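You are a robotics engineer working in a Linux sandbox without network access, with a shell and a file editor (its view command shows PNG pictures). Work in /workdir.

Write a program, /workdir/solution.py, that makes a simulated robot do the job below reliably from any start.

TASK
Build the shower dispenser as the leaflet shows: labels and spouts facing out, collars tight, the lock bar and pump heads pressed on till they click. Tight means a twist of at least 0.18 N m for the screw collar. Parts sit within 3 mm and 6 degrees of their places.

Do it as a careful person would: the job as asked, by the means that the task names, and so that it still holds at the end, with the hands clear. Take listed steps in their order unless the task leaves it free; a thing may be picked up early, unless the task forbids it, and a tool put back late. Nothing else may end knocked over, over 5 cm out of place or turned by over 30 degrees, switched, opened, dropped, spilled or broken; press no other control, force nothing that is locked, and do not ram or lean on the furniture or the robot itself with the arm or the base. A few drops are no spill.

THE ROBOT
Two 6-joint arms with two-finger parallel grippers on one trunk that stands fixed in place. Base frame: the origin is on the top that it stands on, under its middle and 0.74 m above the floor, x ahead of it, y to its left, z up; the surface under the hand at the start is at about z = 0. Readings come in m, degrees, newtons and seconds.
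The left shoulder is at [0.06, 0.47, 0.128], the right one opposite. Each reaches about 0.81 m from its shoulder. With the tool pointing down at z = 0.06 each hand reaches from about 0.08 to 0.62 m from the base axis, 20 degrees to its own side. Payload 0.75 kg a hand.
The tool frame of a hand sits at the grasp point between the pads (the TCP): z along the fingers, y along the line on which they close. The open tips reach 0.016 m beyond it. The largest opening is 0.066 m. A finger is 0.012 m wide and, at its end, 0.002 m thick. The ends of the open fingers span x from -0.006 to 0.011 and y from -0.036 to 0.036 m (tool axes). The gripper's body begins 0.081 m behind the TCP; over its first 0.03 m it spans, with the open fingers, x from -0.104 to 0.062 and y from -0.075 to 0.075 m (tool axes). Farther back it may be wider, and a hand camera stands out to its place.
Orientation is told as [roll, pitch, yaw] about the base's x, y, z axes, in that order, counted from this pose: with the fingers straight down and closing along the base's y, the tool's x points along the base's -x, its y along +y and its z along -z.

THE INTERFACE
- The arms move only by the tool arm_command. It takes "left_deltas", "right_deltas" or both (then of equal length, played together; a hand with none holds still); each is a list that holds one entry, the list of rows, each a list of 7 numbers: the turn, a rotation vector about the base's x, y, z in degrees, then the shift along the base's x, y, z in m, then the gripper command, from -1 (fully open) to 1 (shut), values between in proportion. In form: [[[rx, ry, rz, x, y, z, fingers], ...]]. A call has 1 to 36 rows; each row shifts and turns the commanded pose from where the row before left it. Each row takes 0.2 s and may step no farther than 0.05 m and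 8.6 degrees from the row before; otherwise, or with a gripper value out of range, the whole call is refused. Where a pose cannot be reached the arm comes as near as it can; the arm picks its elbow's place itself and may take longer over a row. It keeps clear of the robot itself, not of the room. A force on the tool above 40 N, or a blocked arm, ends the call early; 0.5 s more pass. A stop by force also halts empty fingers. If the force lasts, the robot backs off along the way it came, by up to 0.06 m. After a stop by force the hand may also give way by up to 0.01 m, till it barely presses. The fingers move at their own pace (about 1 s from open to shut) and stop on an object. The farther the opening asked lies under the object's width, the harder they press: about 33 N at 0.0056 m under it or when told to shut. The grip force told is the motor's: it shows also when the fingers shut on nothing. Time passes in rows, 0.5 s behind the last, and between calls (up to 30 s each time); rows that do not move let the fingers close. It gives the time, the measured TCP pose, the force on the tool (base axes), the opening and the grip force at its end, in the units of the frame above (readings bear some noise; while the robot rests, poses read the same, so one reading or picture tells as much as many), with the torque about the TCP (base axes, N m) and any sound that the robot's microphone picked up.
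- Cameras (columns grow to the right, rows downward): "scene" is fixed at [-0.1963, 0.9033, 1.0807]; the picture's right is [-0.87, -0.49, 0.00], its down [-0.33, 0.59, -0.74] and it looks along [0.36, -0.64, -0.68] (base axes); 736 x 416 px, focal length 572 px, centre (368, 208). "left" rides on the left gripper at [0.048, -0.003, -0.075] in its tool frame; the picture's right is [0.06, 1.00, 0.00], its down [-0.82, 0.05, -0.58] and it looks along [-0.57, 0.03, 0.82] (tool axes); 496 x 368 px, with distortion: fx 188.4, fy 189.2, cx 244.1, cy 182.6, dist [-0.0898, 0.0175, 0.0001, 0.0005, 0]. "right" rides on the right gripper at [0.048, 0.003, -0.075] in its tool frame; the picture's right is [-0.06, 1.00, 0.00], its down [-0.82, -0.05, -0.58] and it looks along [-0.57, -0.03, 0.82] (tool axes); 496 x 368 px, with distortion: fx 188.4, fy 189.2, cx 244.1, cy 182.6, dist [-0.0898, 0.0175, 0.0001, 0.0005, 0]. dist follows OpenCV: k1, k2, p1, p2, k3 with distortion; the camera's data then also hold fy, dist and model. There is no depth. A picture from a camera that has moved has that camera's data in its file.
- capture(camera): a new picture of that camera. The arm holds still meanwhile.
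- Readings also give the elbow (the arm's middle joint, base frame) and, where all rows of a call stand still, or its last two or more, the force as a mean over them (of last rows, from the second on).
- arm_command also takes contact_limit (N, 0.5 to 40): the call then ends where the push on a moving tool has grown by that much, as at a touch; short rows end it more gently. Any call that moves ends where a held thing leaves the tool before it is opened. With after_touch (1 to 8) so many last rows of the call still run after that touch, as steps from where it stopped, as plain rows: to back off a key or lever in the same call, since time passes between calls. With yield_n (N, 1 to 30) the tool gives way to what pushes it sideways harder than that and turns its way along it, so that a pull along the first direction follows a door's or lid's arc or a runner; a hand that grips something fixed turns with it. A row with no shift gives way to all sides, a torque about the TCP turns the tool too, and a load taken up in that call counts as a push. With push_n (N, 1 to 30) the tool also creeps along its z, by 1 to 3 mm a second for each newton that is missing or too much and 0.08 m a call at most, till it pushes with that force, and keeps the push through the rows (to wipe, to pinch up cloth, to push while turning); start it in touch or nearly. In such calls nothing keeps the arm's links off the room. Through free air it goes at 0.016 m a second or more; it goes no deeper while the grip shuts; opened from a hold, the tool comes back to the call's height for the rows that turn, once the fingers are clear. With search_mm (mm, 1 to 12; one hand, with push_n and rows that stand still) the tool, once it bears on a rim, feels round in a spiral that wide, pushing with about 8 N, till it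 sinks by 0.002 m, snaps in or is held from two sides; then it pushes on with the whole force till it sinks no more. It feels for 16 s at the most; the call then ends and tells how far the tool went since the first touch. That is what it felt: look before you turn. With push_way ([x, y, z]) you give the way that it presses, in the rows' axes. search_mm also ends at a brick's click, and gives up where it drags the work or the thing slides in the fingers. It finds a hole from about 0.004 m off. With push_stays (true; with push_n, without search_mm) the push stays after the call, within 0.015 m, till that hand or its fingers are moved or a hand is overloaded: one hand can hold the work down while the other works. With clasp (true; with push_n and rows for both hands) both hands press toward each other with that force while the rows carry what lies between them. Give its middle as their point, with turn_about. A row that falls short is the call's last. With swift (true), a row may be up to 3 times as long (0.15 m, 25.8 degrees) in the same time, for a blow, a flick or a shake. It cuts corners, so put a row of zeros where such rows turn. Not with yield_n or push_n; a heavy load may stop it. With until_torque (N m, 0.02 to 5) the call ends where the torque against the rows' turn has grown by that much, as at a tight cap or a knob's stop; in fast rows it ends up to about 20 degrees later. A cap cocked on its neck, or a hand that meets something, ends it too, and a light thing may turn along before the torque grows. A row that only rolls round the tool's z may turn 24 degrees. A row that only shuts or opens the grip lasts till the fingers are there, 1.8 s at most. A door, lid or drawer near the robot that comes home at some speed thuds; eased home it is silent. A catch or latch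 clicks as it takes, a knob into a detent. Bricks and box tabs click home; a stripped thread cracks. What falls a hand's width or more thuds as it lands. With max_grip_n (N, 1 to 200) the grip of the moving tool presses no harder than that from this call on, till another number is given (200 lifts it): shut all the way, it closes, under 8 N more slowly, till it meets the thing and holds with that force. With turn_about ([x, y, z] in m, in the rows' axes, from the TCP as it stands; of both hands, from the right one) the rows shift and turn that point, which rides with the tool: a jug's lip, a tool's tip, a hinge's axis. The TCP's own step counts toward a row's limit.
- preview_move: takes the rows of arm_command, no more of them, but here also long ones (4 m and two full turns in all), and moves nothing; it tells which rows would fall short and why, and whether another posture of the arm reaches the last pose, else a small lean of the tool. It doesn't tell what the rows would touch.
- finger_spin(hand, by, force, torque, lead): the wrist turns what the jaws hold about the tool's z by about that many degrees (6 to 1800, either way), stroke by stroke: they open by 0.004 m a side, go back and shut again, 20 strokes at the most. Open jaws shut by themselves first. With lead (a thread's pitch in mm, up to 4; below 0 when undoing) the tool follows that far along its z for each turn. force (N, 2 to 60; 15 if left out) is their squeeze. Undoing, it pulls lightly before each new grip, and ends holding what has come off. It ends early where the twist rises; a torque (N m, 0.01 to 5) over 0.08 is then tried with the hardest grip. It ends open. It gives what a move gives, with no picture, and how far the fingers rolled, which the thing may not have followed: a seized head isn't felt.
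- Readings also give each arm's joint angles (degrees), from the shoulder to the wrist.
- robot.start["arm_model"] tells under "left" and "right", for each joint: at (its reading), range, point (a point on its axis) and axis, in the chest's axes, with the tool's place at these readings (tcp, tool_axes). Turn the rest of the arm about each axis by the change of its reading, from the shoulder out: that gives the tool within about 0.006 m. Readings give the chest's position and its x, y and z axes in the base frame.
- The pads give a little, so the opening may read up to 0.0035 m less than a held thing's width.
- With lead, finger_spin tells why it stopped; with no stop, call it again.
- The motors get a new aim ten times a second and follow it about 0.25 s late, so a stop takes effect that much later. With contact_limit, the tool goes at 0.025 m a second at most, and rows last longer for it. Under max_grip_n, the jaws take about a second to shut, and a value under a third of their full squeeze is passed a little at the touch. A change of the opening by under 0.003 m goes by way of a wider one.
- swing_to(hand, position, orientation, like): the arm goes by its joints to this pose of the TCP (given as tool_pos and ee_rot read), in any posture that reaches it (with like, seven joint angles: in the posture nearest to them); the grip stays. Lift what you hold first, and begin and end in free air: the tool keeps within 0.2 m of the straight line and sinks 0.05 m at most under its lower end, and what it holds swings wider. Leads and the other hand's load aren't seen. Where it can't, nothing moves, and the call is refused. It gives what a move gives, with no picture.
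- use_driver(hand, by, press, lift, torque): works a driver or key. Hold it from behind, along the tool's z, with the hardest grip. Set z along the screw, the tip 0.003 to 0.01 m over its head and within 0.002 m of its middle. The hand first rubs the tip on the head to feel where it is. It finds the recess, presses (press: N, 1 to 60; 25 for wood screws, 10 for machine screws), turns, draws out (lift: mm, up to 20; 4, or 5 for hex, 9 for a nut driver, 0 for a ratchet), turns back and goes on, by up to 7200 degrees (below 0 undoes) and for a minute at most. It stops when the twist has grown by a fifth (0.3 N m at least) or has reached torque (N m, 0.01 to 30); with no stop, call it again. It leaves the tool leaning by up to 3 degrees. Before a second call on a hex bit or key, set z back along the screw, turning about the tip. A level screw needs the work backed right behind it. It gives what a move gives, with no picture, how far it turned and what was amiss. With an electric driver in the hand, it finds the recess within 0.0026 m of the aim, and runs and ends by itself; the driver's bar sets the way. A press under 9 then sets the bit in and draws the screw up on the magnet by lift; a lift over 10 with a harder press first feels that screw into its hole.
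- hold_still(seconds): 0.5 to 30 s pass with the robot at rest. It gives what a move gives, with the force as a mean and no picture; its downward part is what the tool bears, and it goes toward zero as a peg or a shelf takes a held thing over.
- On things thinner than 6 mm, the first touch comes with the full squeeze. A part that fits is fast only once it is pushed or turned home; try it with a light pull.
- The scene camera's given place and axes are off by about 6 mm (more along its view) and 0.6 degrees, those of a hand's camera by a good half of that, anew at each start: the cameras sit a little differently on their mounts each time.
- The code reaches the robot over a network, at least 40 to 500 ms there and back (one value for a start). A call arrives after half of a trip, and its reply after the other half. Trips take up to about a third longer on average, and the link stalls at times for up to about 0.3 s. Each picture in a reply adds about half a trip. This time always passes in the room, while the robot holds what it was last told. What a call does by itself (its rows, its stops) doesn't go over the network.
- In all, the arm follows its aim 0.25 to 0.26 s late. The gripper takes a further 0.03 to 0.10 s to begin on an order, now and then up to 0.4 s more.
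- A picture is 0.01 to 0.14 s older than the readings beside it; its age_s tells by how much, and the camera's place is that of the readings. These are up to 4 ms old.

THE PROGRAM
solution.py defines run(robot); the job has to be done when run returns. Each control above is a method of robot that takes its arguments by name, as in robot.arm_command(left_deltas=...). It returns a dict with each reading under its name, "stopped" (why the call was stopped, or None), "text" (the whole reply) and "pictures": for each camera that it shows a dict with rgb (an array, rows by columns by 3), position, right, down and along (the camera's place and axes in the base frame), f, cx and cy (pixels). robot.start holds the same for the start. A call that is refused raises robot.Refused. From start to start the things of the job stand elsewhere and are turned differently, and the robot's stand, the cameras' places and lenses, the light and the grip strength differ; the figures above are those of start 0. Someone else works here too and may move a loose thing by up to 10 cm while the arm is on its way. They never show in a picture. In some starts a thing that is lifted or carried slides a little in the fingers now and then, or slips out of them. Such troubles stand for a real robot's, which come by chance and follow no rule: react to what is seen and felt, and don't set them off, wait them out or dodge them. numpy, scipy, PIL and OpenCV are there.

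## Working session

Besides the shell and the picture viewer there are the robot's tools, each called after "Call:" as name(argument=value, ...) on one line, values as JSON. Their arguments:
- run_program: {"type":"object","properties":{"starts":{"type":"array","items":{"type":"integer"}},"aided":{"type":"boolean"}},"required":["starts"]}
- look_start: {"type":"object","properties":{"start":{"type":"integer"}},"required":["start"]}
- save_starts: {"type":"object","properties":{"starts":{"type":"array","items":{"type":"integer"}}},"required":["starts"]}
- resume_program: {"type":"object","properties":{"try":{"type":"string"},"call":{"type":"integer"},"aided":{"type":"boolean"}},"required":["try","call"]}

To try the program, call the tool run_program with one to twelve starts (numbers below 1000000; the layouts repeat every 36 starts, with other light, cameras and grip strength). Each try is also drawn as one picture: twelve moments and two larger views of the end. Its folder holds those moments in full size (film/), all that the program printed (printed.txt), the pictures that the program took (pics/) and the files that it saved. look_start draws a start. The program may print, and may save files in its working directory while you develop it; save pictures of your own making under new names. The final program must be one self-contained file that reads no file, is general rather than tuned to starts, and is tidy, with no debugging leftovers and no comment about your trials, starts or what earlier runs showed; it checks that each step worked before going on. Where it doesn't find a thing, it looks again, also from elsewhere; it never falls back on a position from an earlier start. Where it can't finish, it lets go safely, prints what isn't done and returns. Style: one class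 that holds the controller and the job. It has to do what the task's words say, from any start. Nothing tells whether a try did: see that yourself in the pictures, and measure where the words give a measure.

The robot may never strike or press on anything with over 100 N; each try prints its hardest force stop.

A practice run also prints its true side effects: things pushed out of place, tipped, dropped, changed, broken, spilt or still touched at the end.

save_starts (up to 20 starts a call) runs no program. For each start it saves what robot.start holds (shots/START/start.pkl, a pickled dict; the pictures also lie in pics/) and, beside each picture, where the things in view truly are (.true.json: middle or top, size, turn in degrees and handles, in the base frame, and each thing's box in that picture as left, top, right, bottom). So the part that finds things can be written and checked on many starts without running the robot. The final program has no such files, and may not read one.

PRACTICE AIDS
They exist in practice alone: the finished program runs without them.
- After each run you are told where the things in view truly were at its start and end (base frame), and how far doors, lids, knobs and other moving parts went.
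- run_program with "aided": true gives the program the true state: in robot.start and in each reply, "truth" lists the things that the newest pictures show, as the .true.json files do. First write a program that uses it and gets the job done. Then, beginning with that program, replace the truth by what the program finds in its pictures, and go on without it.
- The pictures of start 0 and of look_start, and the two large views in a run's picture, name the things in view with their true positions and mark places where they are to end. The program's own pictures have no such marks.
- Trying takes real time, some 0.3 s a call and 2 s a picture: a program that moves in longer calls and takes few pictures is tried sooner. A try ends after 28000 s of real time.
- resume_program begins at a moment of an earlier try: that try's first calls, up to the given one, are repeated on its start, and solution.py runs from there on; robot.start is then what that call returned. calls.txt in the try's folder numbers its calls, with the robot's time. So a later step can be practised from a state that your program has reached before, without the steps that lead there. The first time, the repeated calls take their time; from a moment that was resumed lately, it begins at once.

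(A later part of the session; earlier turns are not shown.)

Call:
run_program(starts=[35,2], aided=true)

```text
start 35: the program ran to its end; ended at 97 s after 93 calls; force stops 0; side effects: none; picture: runs/007_start35/film.png
truly, at the start (base frame, m): orange dispenser bottle middle [0.165, 0.305, 0.071], turned -135.0 degrees; dip tube pump middle [0.395, -0.23, 0.094], turned -90.0 degrees; white dispenser bottle middle [0.14, 0.16, 0.071], turned -31.0 degrees; dip tube pump middle [0.395, -0.29, 0.094], turned -90.0 degrees; green dispenser bottle middle [0.425, 0.114, 0.071], turned -138.0 degrees; dip tube pump middle [0.395, -0.35, 0.094], turned -90.0 degrees; screw collar middle [0.275, -0.32, 0.009], turned -115.0 degrees; pump head middle [0.536, -0.215, 0.011], turned -121.0 degrees; screw collar middle [0.157, -0.314, 0.009], turned 103.0 degrees; pump head middle [0.468, -0.052, 0.011], turned 72.0 degrees; screw collar middle [0.307, -0.199, 0.009], turned -53.0 degrees; pump head middle [0.363, 0.028, 0.011], turned -101.0 degrees; lock bar middle [0.433, 0.473, 0.003], turned -97.0 degrees; leaflet middle [0.638, 0.083, 0.133], turned -97.0 degrees
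truly, at the end (base frame, m): orange dispenser bottle middle [0.165, 0.305, 0.071], turned -135.0 degrees; dip tube pump middle [0.395, -0.23, 0.094], turned -90.0 degrees; white dispenser bottle middle [0.14, 0.16, 0.071], turned -31.0 degrees; dip tube pump middle [0.395, -0.29, 0.094], turned -90.0 degrees; green dispenser bottle middle [0.425, 0.114, 0.071], turned -138.0 degrees; dip tube pump middle [0.395, -0.35, 0.094], turned -90.0 degrees; screw collar middle [0.275, -0.32, 0.009], turned -115.0 degrees; pump head middle [0.536, -0.215, 0.011], turned -121.0 degrees; screw collar middle [0.157, -0.314, 0.009], turned 103.0 degrees; pump head middle [0.468, -0.052, 0.011], turned 72.0 degrees; screw collar middle [0.307, -0.199, 0.009], turned -53.0 degrees; pump head middle [0.363, 0.028, 0.011], turned -101.0 degrees; lock bar middle [0.433, 0.473, 0.003], turned -97.0 degrees
.2, 2.5, 1.3] 79.6
step1+1 err [-0.3 -2.4  0.5] [ 0.   0.2 -0.2] cmd-q [ 0.57  0.49 -0.38 -0.28 -0.06  0.47] q [54.56 -5.88 96.31  0.2  89.71 54.71] [1.1, 0.6, -0.2] 80.5
step2+1 err [-0.6 -2.5 -0.9] [-0.1  0.3 -0.2] cmd-q [ 0.55  0.44 -0.6  -0.3   0.07  0.45] q [54.58 -5.84 96.25  0.22 89.88 54.73] [-1.2, -1.6, -3.7] 81.3
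step2+1 err [-0.8 -2.7 -2. ] [-0.2  0.3 -0.2] cmd-q [ 0.51  0.44 -0.81 -0.24  0.2   0.41] q [54.62 -5.84 96.17  0.16 90.03 54.77] [-1.1, -2.5, -4.2] 82.2
step2+1 err [-0.6 -2.5 -1. ] [-0.1  0.3 -0.2] cmd-q [ 0.55  0.44 -0.62 -0.3   0.09  0.45] q [54.58 -5.84 95.69  0.22 90.43 54.73] [-1.0, -2.0, -3.9] 83.1
step2+1 err [-0.7 -2.2 -0.5] [-0.1  0.3 -0.2] cmd-q [ 0.51  0.41 -0.49 -0.3  -0.01  0.4 ] q [54.62 -5.8  95.27  0.22 90.81 54.78] [-1.3, -2.8, -2.7] 84.0
step2-1 err [-0.7 -2.   1.1] [ 0.   0.2 -0.2] cmd-q [ 0.47  0.47 -0.24 -0.28 -0.17  0.37] q [54.65 -5.86 95.32  0.2  90.69 54.81] [0.9, -0.3, -0.2] 84.9
step2-1 err [-0.5 -1.4  2.8] [ 0.2  0.1 -0.2] cmd-q [ 0.46  0.5   0.05 -0.31 -0.27  0.36] q [54.67 -5.9  95.31  0.23 90.5  54.82] [0.2, 0.6, 1.2] 85.8
step2-1 err [ 0.  -0.6  3.9] [ 0.4 -0.  -0.2] cmd-q [ 0.47  0.47  0.29 -0.34 -0.26  0.37] q [54.66 -5.86 95.36  0.26 90.21 54.81] [0.9, 1.8, 2.8] 86.7
step2-1 err [ 0.  -0.6  4. ] [ 0.4 -0.  -0.2] cmd-q [ 0.47  0.47  0.31 -0.34 -0.28  0.37] q [54.66 -5.87 95.63  0.26 89.94 54.81] [2.1, 2.4, 3.7] 87.6
step2-1 err [ 0.1 -0.5  4.3] [ 0.4 -0.1 -0.2] cmd-q [ 0.43  0.48  0.35 -0.26 -0.28  0.33] q [54.7  -5.88 95.87  0.18 89.65 54.86] [1.5, 2.8, 3.1] 88.5
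step2-1 err [ 0.1 -0.7  3.7] [ 0.3 -0.  -0.2] cmd-q [ 0.46  0.43  0.29 -0.29 -0.31  0.36] q [54.67 -5.82 96.2   0.21 89.4  54.82] [3.4, 2.4, 2.5] 89.4
step2+1 err [ 0.  -0.7  2.1] [ 0.3 -0.  -0.2] cmd-q [ 0.45  0.43 -0.02 -0.29 -0.01  0.35] q [54.68 -5.83 96.23  0.21 89.38 54.83] [0.3, 0.9, 1.1] 90.3
step2+1 err [-0.2 -1.   0.6] [ 0.2  0.1 -0.2] cmd-q [ 0.46  0.41 -0.27 -0.31  0.14  0.37] q [54.66 -5.8  96.21  0.23 89.52 54.82] [-0.1, -0.4, -0.7] 91.1
z-0.02 err [ 0.  -1.   4.5] [ 0.4 -0.1 -0.2] cmd-q [ 0.46  0.62  0.23 -0.26 -0.31  0.38] q [54.66 -5.86 99.35  0.18 86.16 54.81] [1.4, 2.9, 2.3] 92.7
z-0.02 err [-0.2 -1.5  6.8] [ 0.7 -0.3 -0.2] cmd-q [ 0.49  1.06  0.19 -0.28 -0.34  0.43] q [ 54.64  -5.9  102.78   0.19  82.4   54.77] [1.0, 1.0, 2.4] 94.2
z0.04 err [-1.5 -2.5 -2.1] [-0.2  0.4 -0.2] cmd-q [ 0.44  0.44 -0.83 -0.33  0.16  0.34] q [54.69 -5.84 96.76  0.25 89.5  54.84] [-0.2, -1.5, -2.9] 96.6
end 1797872151.0724993 124.70952272415161

start 2: the program ran to its end; ended at 90 s after 93 calls; force stops 0; side effects: none; picture: runs/007_start2/film.png
truly, at the start (base frame, m): orange dispenser bottle middle [0.438, 0.153, 0.071], turned 66.0 degrees; dip tube pump middle [0.345, -0.28, 0.094], turned -90.0 degrees; white dispenser bottle middle [0.362, 0.42, 0.071], turned -131.0 degrees; dip tube pump middle [0.345, -0.34, 0.094], turned -90.0 degrees; green dispenser bottle middle [0.103, -0.027, 0.071], turned -64.0 degrees; dip tube pump middle [0.345, -0.4, 0.094], turned -90.0 degrees; screw collar middle [0.202, -0.438, 0.009], turned 107.0 degrees; pump head middle [0.431, -0.084, 0.011], turned -15.0 degrees; screw collar middle [0.414, -0.171, 0.009], turned 11.0 degrees; pump head middle [0.396, -0.002, 0.011], turned -162.0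 degrees; screw collar middle [0.43, -0.49, 0.009], turned -26.0 degrees; pump head middle [0.363, -0.07, 0.011], turned 74.0 degrees; lock bar middle [0.124, 0.241, 0.011], turned -29.0 degrees; leaflet middle [0.6, -0.088, 0.133], turned -93.0 degrees
truly, at the end (base frame, m): orange dispenser bottle middle [0.438, 0.153, 0.071], turned 66.0 degrees; dip tube pump middle [0.345, -0.28, 0.094], turned -90.0 degrees; white dispenser bottle middle [0.362, 0.42, 0.071], turned -131.0 degrees; dip tube pump middle [0.345, -0.34, 0.094], turned -90.0 degrees; green dispenser bottle middle [0.103, -0.027, 0.071], turned -64.0 degrees; dip tube pump middle [0.345, -0.4, 0.094], turned -90.0 degrees; screw collar middle [0.202, -0.438, 0.009], turned 107.0 degrees; pump head middle [0.431, -0.084, 0.011], turned -15.0 degrees; screw collar middle [0.414, -0.171, 0.009], turned 11.0 degrees; pump head middle [0.396, -0.002, 0.011], turned -162.0 degrees; screw collar middle [0.43, -0.49, 0.009], turned -26.0 degrees; pump head middle [0.363, -0.07, 0.011], turned 74.0 degrees; lock bar middle [0.124, 0.241, 0.011], turned -29.0 degrees; leaflet middle [0.6, -0.088, 0.133], turned -93.0 degrees
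.84 -5.33 95.79  0.06 89.71 54.69] [1.7, 2.6, 1.4] 74.3
step1+1 err [0.3 0.5 0.1] [-0.1  0.1  0.1] cmd-q [-0.2   0.17 -0.65  0.32  0.21 -0.09] q [54.84 -5.36 95.82  0.06 89.71 54.7 ] [1.1, 1.2, -1.5] 75.1
step2+1 err [ 0.2  0.3 -1.3] [-0.2  0.2  0.1] cmd-q [-0.18  0.12 -0.86  0.29  0.33 -0.07] q [54.82 -5.31 95.74  0.09 89.87 54.68] [1.2, 0.3, -3.0] 75.9
step2+1 err [-0.5 -0.7 -2.9] [-0.4  0.4  0.1] cmd-q [-0.15  0.17 -1.22  0.25  0.37 -0.04] q [54.79 -5.36 95.82  0.13 90.12 54.65] [-0.2, -1.0, -3.6] 76.8
step2+1 err [-0.2 -0.2 -2. ] [-0.3  0.3  0.1] cmd-q [-0.17  0.16 -1.04  0.27  0.33 -0.06] q [54.81 -5.34 95.34  0.11 90.44 54.67] [-1.0, -1.3, -2.7] 77.6
step2+1 err [-0.6 -0.4 -2.4] [-0.3  0.3  0.1] cmd-q [-0.21  0.24 -1.2   0.27  0.42 -0.09] q [54.85 -5.41 95.21  0.11 90.65 54.71] [-1.0, -1.6, -1.7] 78.4
step2-1 err [-0.6 -0.4 -0.5] [-0.3  0.3  0.1] cmd-q [-0.21  0.23 -0.83  0.27  0.05 -0.1 ] q [54.85 -5.41 95.13  0.11 90.72 54.71] [0.4, 0.8, -0.2] 79.2
step2-1 err [-0.3  0.   1.1] [-0.2  0.2  0.1] cmd-q [-0.22  0.23 -0.52  0.29 -0.11 -0.11] q [54.86 -5.41 95.11  0.09 90.6  54.72] [0.9, 1.0, 1.7] 80.1
step2-1 err [0.1 0.5 2.5] [-0.1  0.1  0.1] cmd-q [-0.23  0.2  -0.22  0.32 -0.25 -0.12] q [54.87 -5.38 95.1   0.06 90.45 54.73] [1.3, 1.8, 2.0] 80.9
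step2-1 err [0.8 1.3 3.6] [ 0.1 -0.1  0.1] cmd-q [-0.23  0.18  0.01  0.37 -0.18 -0.13] q [54.88 -5.37 95.16  0.01 90.09 54.74] [1.5, 2.4, 2.0] 81.7
step2-1 err [0.7 1.2 3.3] [ 0.1 -0.1  0.1] cmd-q [-0.24  0.21 -0.08  0.37 -0.12 -0.14] q [54.88 -5.39 95.53  0.01 89.75 54.74] [2.2, 3.6, 3.2] 82.5
step2-1 err [0.6 1.1 3.2] [0.1 0.  0.1] cmd-q [-0.19  0.2  -0.08  0.28 -0.16 -0.09] q [54.84 -5.38 95.82  0.1  89.5  54.7 ] [2.2, 1.6, 3.4] 83.3
step2+1 err [0.6 1.  1.6] [0.1 0.  0.1] cmd-q [-0.18  0.21 -0.4   0.28  0.15 -0.08] q [54.83 -5.39 95.86  0.1  89.48 54.69] [0.9, 1.1, 0.5] 84.2
step2+1 err [0.3 0.6 0.1] [0.  0.  0.1] cmd-q [-0.22  0.25 -0.73  0.34  0.36 -0.12] q [54.87 -5.44 95.9   0.04 89.56 54.72] [-0.6, 0.1, -1.3] 85.0
z-0.02 err [-0.1  0.1  3.4] [0.1 0.  0.1] cmd-q [-0.19  0.43 -0.31  0.28 -0.17 -0.11] q [54.84 -5.5  99.16  0.1  86.28 54.69] [1.5, 2.4, 1.6] 86.4
z-0.02 err [-0.1  0.2  6.1] [ 0.4 -0.2  0.1] cmd-q [-0.2   0.72 -0.11  0.28 -0.3  -0.13] q [ 54.84  -5.41 102.39   0.11  82.61  54.69] [0.8, 0.1, 2.3] 88.0
z0.04 err [-0.4 -0.3 -1.5] [-0.3  0.2  0.1] cmd-q [-0.24  0.22 -1.01  0.35  0.3  -0.13] q [54.88 -5.41 96.18  0.03 89.62 54.74] [-0.8, -2.5, -3.2] 90.4
end 1797872143.6408694 118.72097325325012
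```

```bash
cd /workdir; cut -c1-150 runs/007*/printed.txt | sed 's/  */ /g' | head -56; grep -h -E '^(start|end)' runs/00[78]*/printed.txt
```

```text
start 1797872024.9198964
arrive err [-0.6 -3. -2.5] [-0.2 1.1 -0.3] cmd-q [ 0.48 0.26 -0.91 -0.91 -0.03 0.03] q [ 62.95 23.15 57.88 0.88 99.68 -26.64] [-3.3, -8.4, -3
hold err [-0.3 -2.3 -2.8] [-0.2 1. -0.3] cmd-q [ 0.44 0.12 -0.74 -0.81 -0.01 0. ] q [ 63. 23.29 57.71 0.79 99.66 -26.62] [-4.0, -7.8, -4.2
fix err [-0.3 0. 0. ] [-0.1 0.2 0.1] cmd-q [ 0.46 0. -0.54 -0.96 -0.26 0.09] q [ 63.41 23.54 56.77 0.11 99.91 -26.71] [-3.7, -7.5, -3.9]
fix err [ 0. -0.1 0. ] [-0.2 -0. 0.1] cmd-q [ 0.43 -0.13 -0.32 -0.87 -0.52 0.18] q [ 63.47 23.55 56.75 -0.11 99.91 -26.7 ] [-1.3, -4.8, -1.8]
fix err [0.1 0. 0.1] [-0.2 -0.1 0.2] cmd-q [ 0.36 -0.27 -0.09 -0.69 -0.75 0.35] q [ 63.5 23.55 56.74 -0.2 99.89 -26.78] [-2.0, -4.3, -2.0] 9.
fix err [0.7 1.6 0.3] [ 0.2 -0.2 0.1] cmd-q [ 0.32 -0.49 0.32 -0.6 -0.67 0.42] q [ 63.48 23.63 56.56 -0.11 99.57 -26.68] [2.5, 4.5, 2.6] 10.7
fix err [-0.1 0.9 -2.6] [ 0. 0. -0.3] cmd-q [ 0.26 -0.57 -0.05 -0.6 -0.21 0.06] q [ 63.49 23.5 57.34 -0.02 99.2 -26.25] [3.1, 5.4, 3.3] 11
step0+1 err [-1.5 0.8 -2.7] [ 0. 0. -0.3] cmd-q [ 0.11 -0.39 -0.37 -0.6 -0.09 -0.09] q [ 63.48 23.48 57.38 -0.02 99.17 -26.27] [0.7, 2.9, 1.5
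step0+1 err [-2.6 0.7 -2.7] [ 0. 0. -0.4] cmd-q [-0.01 -0.24 -0.61 -0.6 -0. -0.3 ] q [ 63.43 23.5 57.35 -0.02 99.19 -26.22] [-1.7, -2.9, -
step0+1 err [-2.6 -0.2 -2.5] [ 0. 0. -0.4] cmd-q [ 0.04 -0.04 -0.88 -0.59 0.08 -0.25] q [ 63.22 23.48 57.35 -0.02 99.21 -26.43] [-2.0, -2.7, -
step0+1 err [-2.1 -0.5 -1.6] [ 0.2 -0. -0.5] cmd-q [ 0.15 0.1 -0.92 -0.68 0.16 -0.26] q [ 62.94 23.52 57.11 0.07 99.23 -26.59] [-3.1, -7.7, -
step0-1 err [-0.6 -0.5 -1.5] [ 0.2 -0. -0.5] cmd-q [ 0.31 -0.08 -0.62 -0.69 0.04 -0.1 ] q [ 62.94 23.52 57.08 0.07 99.25 -26.59] [-1.4, -1.5, -
step0-1 err [ 0.6 -0.4 -1.6] [ 0.2 -0. -0.4] cmd-q [ 0.44 -0.24 -0.39 -0.69 -0.04 0.13] q [ 62.98 23.51 57.13 0.07 99.22 -26.65] [3.1, 5.0, 3.4
step0-1 err [ 0.5 0.4 -1.7] [ 0.2 -0. -0.4] cmd-q [ 0.39 -0.41 -0.14 -0.69 -0.11 0.08] q [ 63.2 23.5 57.16 0.07 99.2 -26.43] [0.1, 1.8, 0.1
step0-1 err [ 1.3 0.1 -2.5] [ 0. 0.1 -0.4] cmd-q [ 0.49 -0.59 -0. -0.69 -0.29 0.18] q [ 63.26 23.52 57.29 0.07 99.28 -26.37] [3.5, 6.1, 2.4
step0-1 err [ 0.8 0.6 -3.2] [-0.1 0.1 -0.3] cmd-q [ 0.39 -0.7 0.03 -0.65 -0.3 0.19] q [ 63.52 23.45 57.52 0.02 99.19 -26.22] [3.0, 7.5, 3.1
step0-1 err [ 1. 0.7 -6.4] [-0.4 0.3 -0.4] cmd-q [ 0.43 -0.93 -0.22 -0.7 -0.17 0.12] q [ 63.65 23.52 58.04 0.07 98.97 -25.98] [4.0, 7.6, 2.7
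step0+1 err [-0.9 0.8 -6.3] [-0.4 0.3 -0.4] cmd-q [ 0.22 -0.75 -0.49 -0.7 -0.09 -0.09] q [ 63.7 23.5 58.05 0.07 98.98 -25.93] [3.9, 6.7, 4.0
step0+1 err [-2.3 0.8 -6.3] [-0.4 0.3 -0.4] cmd-q [ 0.06 -0.59 -0.74 -0.7 0. -0.25] q [ 63.69 23.51 58.03 0.07 98.99 -25.94] [2.0, 2.3, -0.
step1+1 err [-1.4 -0.2 -4.1] [-0.1 0.1 -0.4] cmd-q [ 0.19 -0.23 -0.89 -0.65 0.15 -0.11] q [ 63.64 23.5 57.63 0.03 99.05 -26. ] [-3.2, -4.5, -
step1+1 err [-1.1 -1.1 -0.8] [ 0.3 -0.1 -0.4] cmd-q [ 0.27 0.21 -0.95 -0.65 0.22 -0.03] q [ 63.64 23.41 57.13 0.02 99.18 -26. ] [-3.9, -7.8, -
step1+1 err [-0.6 -1.8 0. ] [ 0.4 -0.1 -0.4] cmd-q [ 0.38 0.37 -1.05 -0.69 0.25 0.07] q [ 63.61 23.6 56.67 0.06 99.36 -26.02] [-4.4, -7.6, -
step1+1 err [ 0.2 -1.6 -0.6] [ 0.3 -0.1 -0.4] cmd-q [ 0.44 0.18 -0.87 -0.65 0.16 0.13] q [ 63.63 24.15 55.91 0.02 99.66 -26.01] [-5.1, -8.5, -
step1-1 err [ 0. -0.1 -0.3] [ 0.3 -0.1 -0.4] cmd-q [ 0.34 -0.17 -0.25 -0.65 -0.1 0.03] q [ 63.65 24.14 55.87 0.02 99.71 -25.98] [-1.6, -1.7, -
step1-1 err [-0.4 0.8 -2. ] [ 0. 0.1 -0.4] cmd-q [ 0.27 -0.58 0.08 -0.7 -0.38 -0.05] q [ 63.64 24.2 56.1 0.07 99.78 -25.99] [2.8, 5.6, 3.9
step1-1 err [-0.6 1.5 -4.2] [-0.2 0.2 -0.4] cmd-q [ 0.21 -0.83 0.05 -0.7 -0.32 -0.1 ] q [ 63.62 24.1 56.69 0.07 99.52 -26.01] [3.1, 7.7, 4.4
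step1-1 err [-0.9 2.6 -7.4] [-0.5 0.3 -0.4] cmd-q [ 0.1 -1.2 0.01 -0.65 -0.24 -0.2 ] q [ 63.65 24.12 57.27 0.03 99.22 -25.99] [4.0, 9.3, 4.1
step1-1 err [-1.1 2.3 -8.1] [-0.7 0.4 -0.4] cmd-q [ 0.09 -1.28 -0. -0.65 -0.36 -0.21] q [ 63.57 23.86 57.83 0.03 99.15 -26.06] [4.6, 9.3, 3.3
step1-1 err [-0.7 3. -8.6] [-0.6 0.4 -0.4] cmd-q [ 0.12 -1.39 0.07 -0.69 -0.24 -0.19] q [ 63.47 23.63 58.3 0.07 98.83 -26.16] [4.1, 10.1, 3.
step1+1 err [-0.7 1.2 -8.1] [-0.6 0.4 -0.4] cmd-q [ 0.22 -1. -0.45 -0.7 -0.11 -0.09] q [ 63.45 23.58 58.28 0.07 98.9 -26.18] [2.4, 6.3, 1.2
step1+1 err [-0.7 -0.4 -7.9] [-0.6 0.4 -0.4] cmd-q [ 0.3 -0.64 -0.98 -0.7 0.06 -0.01] q [ 63.45 23.56 58.27 0.07 98.93 -26.18] [-1.0, -0.7, -
step2+1 err [-0.8 -0.2 -7.5] [-0.4 0.3 -0.4] cmd-q [ 0.28 -0.48 -1.16 -0.7 0.3 -0.03] q [ 63.47 23.47 58.04 0.07 99.02 -26.16] [-1.2, -3.0, -
step2+1 err [-0.7 -0.1 -6.4] [-0.3 0.3 -0.4] cmd-q [ 0.31 -0.46 -0.97 -0.74 0.19 -0.02] q [ 63.45 23.52 57.45 0.12 99.46 -26.18] [-2.0, -2.9, -
step2+1 err [-0.7 -0.2 -6.2] [-0.3 0.2 -0.4] cmd-q [ 0.27 -0.4 -1.03 -0.65 0.23 -0.04] q [ 63.48 23.53 57.11 0.03 99.75 -26.16] [-1.9, -3.7, -
step2+1 err [-0.6 0. -5.5] [-0.2 0.2 -0.4] cmd-q [ 0.29 -0.4 -0.9 -0.7 0.19 -0.04] q [ 63.46 23.61 56.57 0.07 100.13 -26.17] [-2.9, -4.8, -
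step2-1 err [-0.6 0.1 -3.8] [-0.1 0.2 -0.4] cmd-q [ 0.3 -0.42 -0.53 -0.74 -0.07 -0.03] q [ 63.45 23.56 56.61 0.12 100.05 -26.18] [-0.1, 0.2, -0
step2-1 err [-0.5 0.2 -2.3] [-0.1 0.1 -0.4] cmd-q [ 0.27 -0.49 -0.13 -0.65 -0.36 -0.04] q [ 63.48 23.55 56.61 0.02 100.01 -26.16] [1.5, 3.0, 1.6
step2-1 err [-0.3 0.8 -2. ] [ 0.1 0.1 -0.4] cmd-q [ 0.3 -0.51 -0.04 -0.74 -0.24 -0.02] q [ 63.45 23.5 56.93 0.11 99.56 -26.17] [2.4, 5.1, 3.6
step2-1 err [-0.4 0.6 -2.3] [ 0. 0.1 -0.4] cmd-q [ 0.28 -0.52 -0.08 -0.69 -0.28 -0.03] q [ 63.47 23.44 57.36 0.07 99.27 -26.16] [2.7, 5.6, 4.1
step2-1 err [-0.6 0.7 -3.6] [-0.1 0.2 -0.4] cmd-q [ 0.27 -0.59 -0.21 -0.74 -0.21 -0.04] q [ 63.48 23.45 57.89 0.12 98.87 -26.15] [3.2, 6.3, 3.8
step2-1 err [-0.5 0.6 -3.2] [-0.1 0.2 -0.4] cmd-q [ 0.29 -0.6 -0.12 -0.74 -0.29 -0.02] q [ 63.46 23.4 58.19 0.12 98.63 -26.16] [3.6, 6.6, 2.9
step2+1 err [-0.5 0.6 -4.7] [-0.1 0.2 -0.4] cmd-q [ 0.29 -0.54 -0.51 -0.74 0.03 -0.02] q [ 63.46 23.4 58.19 0.12 98.63 -26.16] [1.3, 3.5, 1.3
step2+1 err [-0.7 0.2 -6. ] [-0.3 0.2 -0.4] cmd-q [ 0.25 -0.53 -0.78 -0.65 0.11 -0.05] q [ 63.5 23.45 58.07 0.03 98.87 -26.14] [-1.1, -1.8, -
z-0.02 err [-0.1 1.3 -6.7] [-0.5 0.4 -0.4] cmd-q [ 0.29 -1.16 0.08 -0.74 -0.39 0.03] q [ 63.46 23.41 62.12 0.12 95.14 -26.17] [4.0, 8.9, 3.0]
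z-0.02 err [-0.6 1. -7.5] [-0.6 0.4 -0.4] cmd-q [ 0.24 -1.2 -0.01 -0.69 -0.35 0.03] q [ 63.51 23.16 66.48 0.07 91.11 -26.13] [4.8, 9.8, 2.2]
z0.04 err [-0.9 -0.4 -5.2] [-0.1 0.2 -0.4] cmd-q [ 0.3 -0.24 -1.08 -0.74 0.31 -0.02] q [ 63.45 23.16 58.37 0.12 98.68 -26.17] [-1.4, -4.5, -3.
arrive err [-1.2 0.6 -3. ] [-0.9 0.1 0.3] cmd-q [-0.49 -0.49 -0.04 0.43 -0.27 -0.2 ] q [55.34 -5.07 96.09 -0.4 89.8 55. ] [3.3, 5.6, 2.0] 49.5
hold err [-1.4 0.2 -3.2] [-0.9 0.1 0.3] cmd-q [-0.48 -0.41 -0.16 0.43 -0.22 -0.19] q [55.33 -5.15 96.22 -0.4 89.75 54.99] [2.7, 5.6, 2.2] 51.1
fix err [ 0.3 -0.9 0.1] [-0. -0.2 -0.2] cmd-q [-0.45 -0.22 -0.35 0.61 -0.11 -0.36] q [54.81 -5.74 96.24 -0.13 89.41 54.97] [3.9, 5.0, 1.6] 51.9
fix err [ 0.2 -0.5 0.1] [ 0.2 -0.1 -0.2] cmd-q [-0.35 -0.02 -0.55 0.57 0.12 -0.45] q [54.75 -5.76 96.26 0.07 89.3 54.91] [2.6, 3.7, 1.5] 52.7
fix err [-0.2 -0.5 0.2] [0.2 0. 0. ] cmd-q [-0.26 0.19 -0.74 0.46 0.26 -0.36] q [54.76 -5.77 96.25 0.15 89.38 54.71] [-0.3, 0.6, -0.8] 53.6
fix err [-0.3 -0.3 0.3] [0.2 0. 0.1] cmd-q [-0.2 0.38 -0.89 0.34 0.39 -0.2 ] q [54.79 -5.75 96.21 0.15 89.4 54.65] [-0.7, -1.2, -2.1] 54.4
fix err [-0.4 -0.5 0.4] [0.2 0. 0.1] cmd-q [-0.14 0.6 -1.06 0.23 0.5 -0.04] q [54.79 -5.79 96.23 0.15 89.42 54.64] [-0.4, -0.7, -2.4] 55.2
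step0+1 err [-1.9 -0.5 0.5] [0.2 0. 0.1] cmd-q [-0.35 0.77 -1.23 0.23 0.5 -0.25] q [54.79 -5.79 96.21 0.15 89.44 54.64] [-1.5, -2.3, -4.4] 56.0
step0+1 err [-2.3 -0.7 1.5] [ 0.3 -0.1 0.1] cmd-q [-0.4 0.93 -1.22 0.25 0.47 -0.29] q [54.62 -5.79 96.03 0.13 89.49 54.48] [-2.8, -3.2, -4.0] 5
start 1797872024.9198964
end 1797872143.6408694 118.72097325325012
start 1797872026.3629768
end 1797872151.0724993 124.70952272415161
```

```bash
cd /workdir; ls; ls dev runs v | head -120; wc -l dev/*.py; cat dev/base.py; cat dev/kin.py
```

```text
dev
pics
runs
shots
solution.py
start0
v
dev:
ba.py
ba0.py
ba1.py
ba2.py
base.py
eng.py
ex1.py
ex2.py
ex3.py
f1.py
k1.py
kin.py
mont.py
up.py
zoom.py

runs:
002_start1
004_start0
005_start0
006_start35
007_start2
007_start35

v:
C.pkl
C2.pkl
a.png
b.png
m0.png
m1.png
m2.png
   35 dev/ba.py
   40 dev/ba0.py
   62 dev/ba1.py
   17 dev/ba2.py
   41 dev/base.py
   94 dev/eng.py
   19 dev/ex1.py
   22 dev/ex2.py
   19 dev/ex3.py
   33 dev/f1.py
   25 dev/k1.py
   16 dev/kin.py
   11 dev/mont.py
    9 dev/up.py
   13 dev/zoom.py
  456 total
import numpy as np, cv2, pickle, time, math
from scipy.spatial.transform import Rotation as Rot
R0=np.diag([-1.,1.,-1.])
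def rv(v): return cv2.Rodrigues(np.asarray(v,float))[0]
def logr(R): return Rot.from_matrix(R).as_rotvec()
def Rx(a): return rv([a,0,0])
def Ry(a): return rv([0,a,0])
def Rz(a): return rv([0,0,a])
def T(R,p):
    M=np.eye(4);M[:3,:3]=R;M[:3,3]=p;return M
def inv(M): return T(M[:3,:3].T,-M[:3,:3].T@M[:3,3])
def rpy(a): return Rot.from_euler('xyz',a,degrees=True).as_matrix()@R0
def pose_of(r,h): return T(rpy(r[h+'_ee_rot']),r[h+'_tool_pos'])
def pose(p,yaw=0,tilt=0,az=0):
    a=np.radians(az)
    return T(rv(np.radians(tilt)*np.array([np.sin(a),-np.cos(a),0]))@Rz(np.radians(yaw))@R0,p)
class Ex:
    def __init__(s,robot):
        s.robot=robot; s.r=robot.start; s.cmd={h:pose_of(s.r,h) for h in('left','right')}; s.grip={'left':-1,'right':-1}; s.log=[]; s.n=0
    def rows(s,h,M,v=0.035,w=8):
        A=s.cmd[h]; d=M[:3,3]-A[:3,3]; r=np.degrees(logr(M[:3,:3]@A[:3,:3].T))
        n=max(1,int(np.ceil(max(np.linalg.norm(d)/v,np.linalg.norm(r)/w))))
        s.cmd[h]=M
        return [[*(r/n).tolist(),*(d/n).tolist(),s.grip[h]]]*n
    def go(s,h,*Ms,v=0.035,w=8,**kw):
        rows=sum([s.rows(h,M,v,w) for M in Ms],[])
        for i in range(0,len(rows),36):
            s.n+=1
            s.r=s.robot.arm_command(**{h+'_deltas':[rows[i:i+36]]},**kw)
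        s.show(h)
        return s.r
    def show(s,h):
        P=pose_of(s.r,h);C=s.cmd[h]
        print(s.n,h,'cmd',C[:3,3].round(4),'err mm',((P[:3,3]-C[:3,3])*1e3).round(1),'deg',np.degrees(logr(P[:3,:3]@C[:3,:3].T)).round(1),'F',s.r[h+'_force'],'q',s.r[h+'_joint angles'],'op',s.r[h+'_opening'],s.r['stopped'])
    def snap(s,h):
        s.n+=1
        c=s.robot.capture(camera=h)
        p=c['pictures'][h]
        s.log.append(dict(n=s.n,cam=h,pic=p,r={k:v for k,v in s.r.items() if k not in('pictures','text','scene','left','right')},truth=c.get('truth'),cmd=dict(s.cmd)))
        return p
    def save(s): pickle.dump(s.log,open('log.pkl','wb'))
from eng import *
class Kin:
    def __init__(s,m,chest=(0,0,.128)):
        k=[0,1,3,4,5,6];s.at=np.radians(np.array(m['at'])[k]);s.ax=unit(np.array(m['axis'])[k]);s.pt=np.array(m['point'])[k]+chest
        R=np.array(m['tool_axes']).T;u,_,v=np.linalg.svd(R);s.M=T(u@v,np.array(m['tcp'])+chest)
    def fk(s,q,full=False):
        M=np.eye(4);A=[];P=[]
        for a,p,d in zip(s.ax,s.pt,q-s.at):
            A.append(M[:3,:3]@a);P.append(ap(M,p));R=rv(a*d);M=M@T(R,p-R@p)
        return (M@s.M,np.array(A),np.array(P)) if full else M@s.M
    def ik(s,M,q):
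        for _ in range(8):
            F,A,P=s.fk(q,True);J=np.r_[A.T,np.cross(A,F[:3,3]-P).T]
            q=q+np.linalg.solve(J,np.r_[logr(M[:3,:3]@F[:3,:3].T),(M-F)[:3,3]])
        return q
def qof(r,h): return np.radians(np.array(r[h+'_joint angles'])[[0,1,3,4,5,6]])
```

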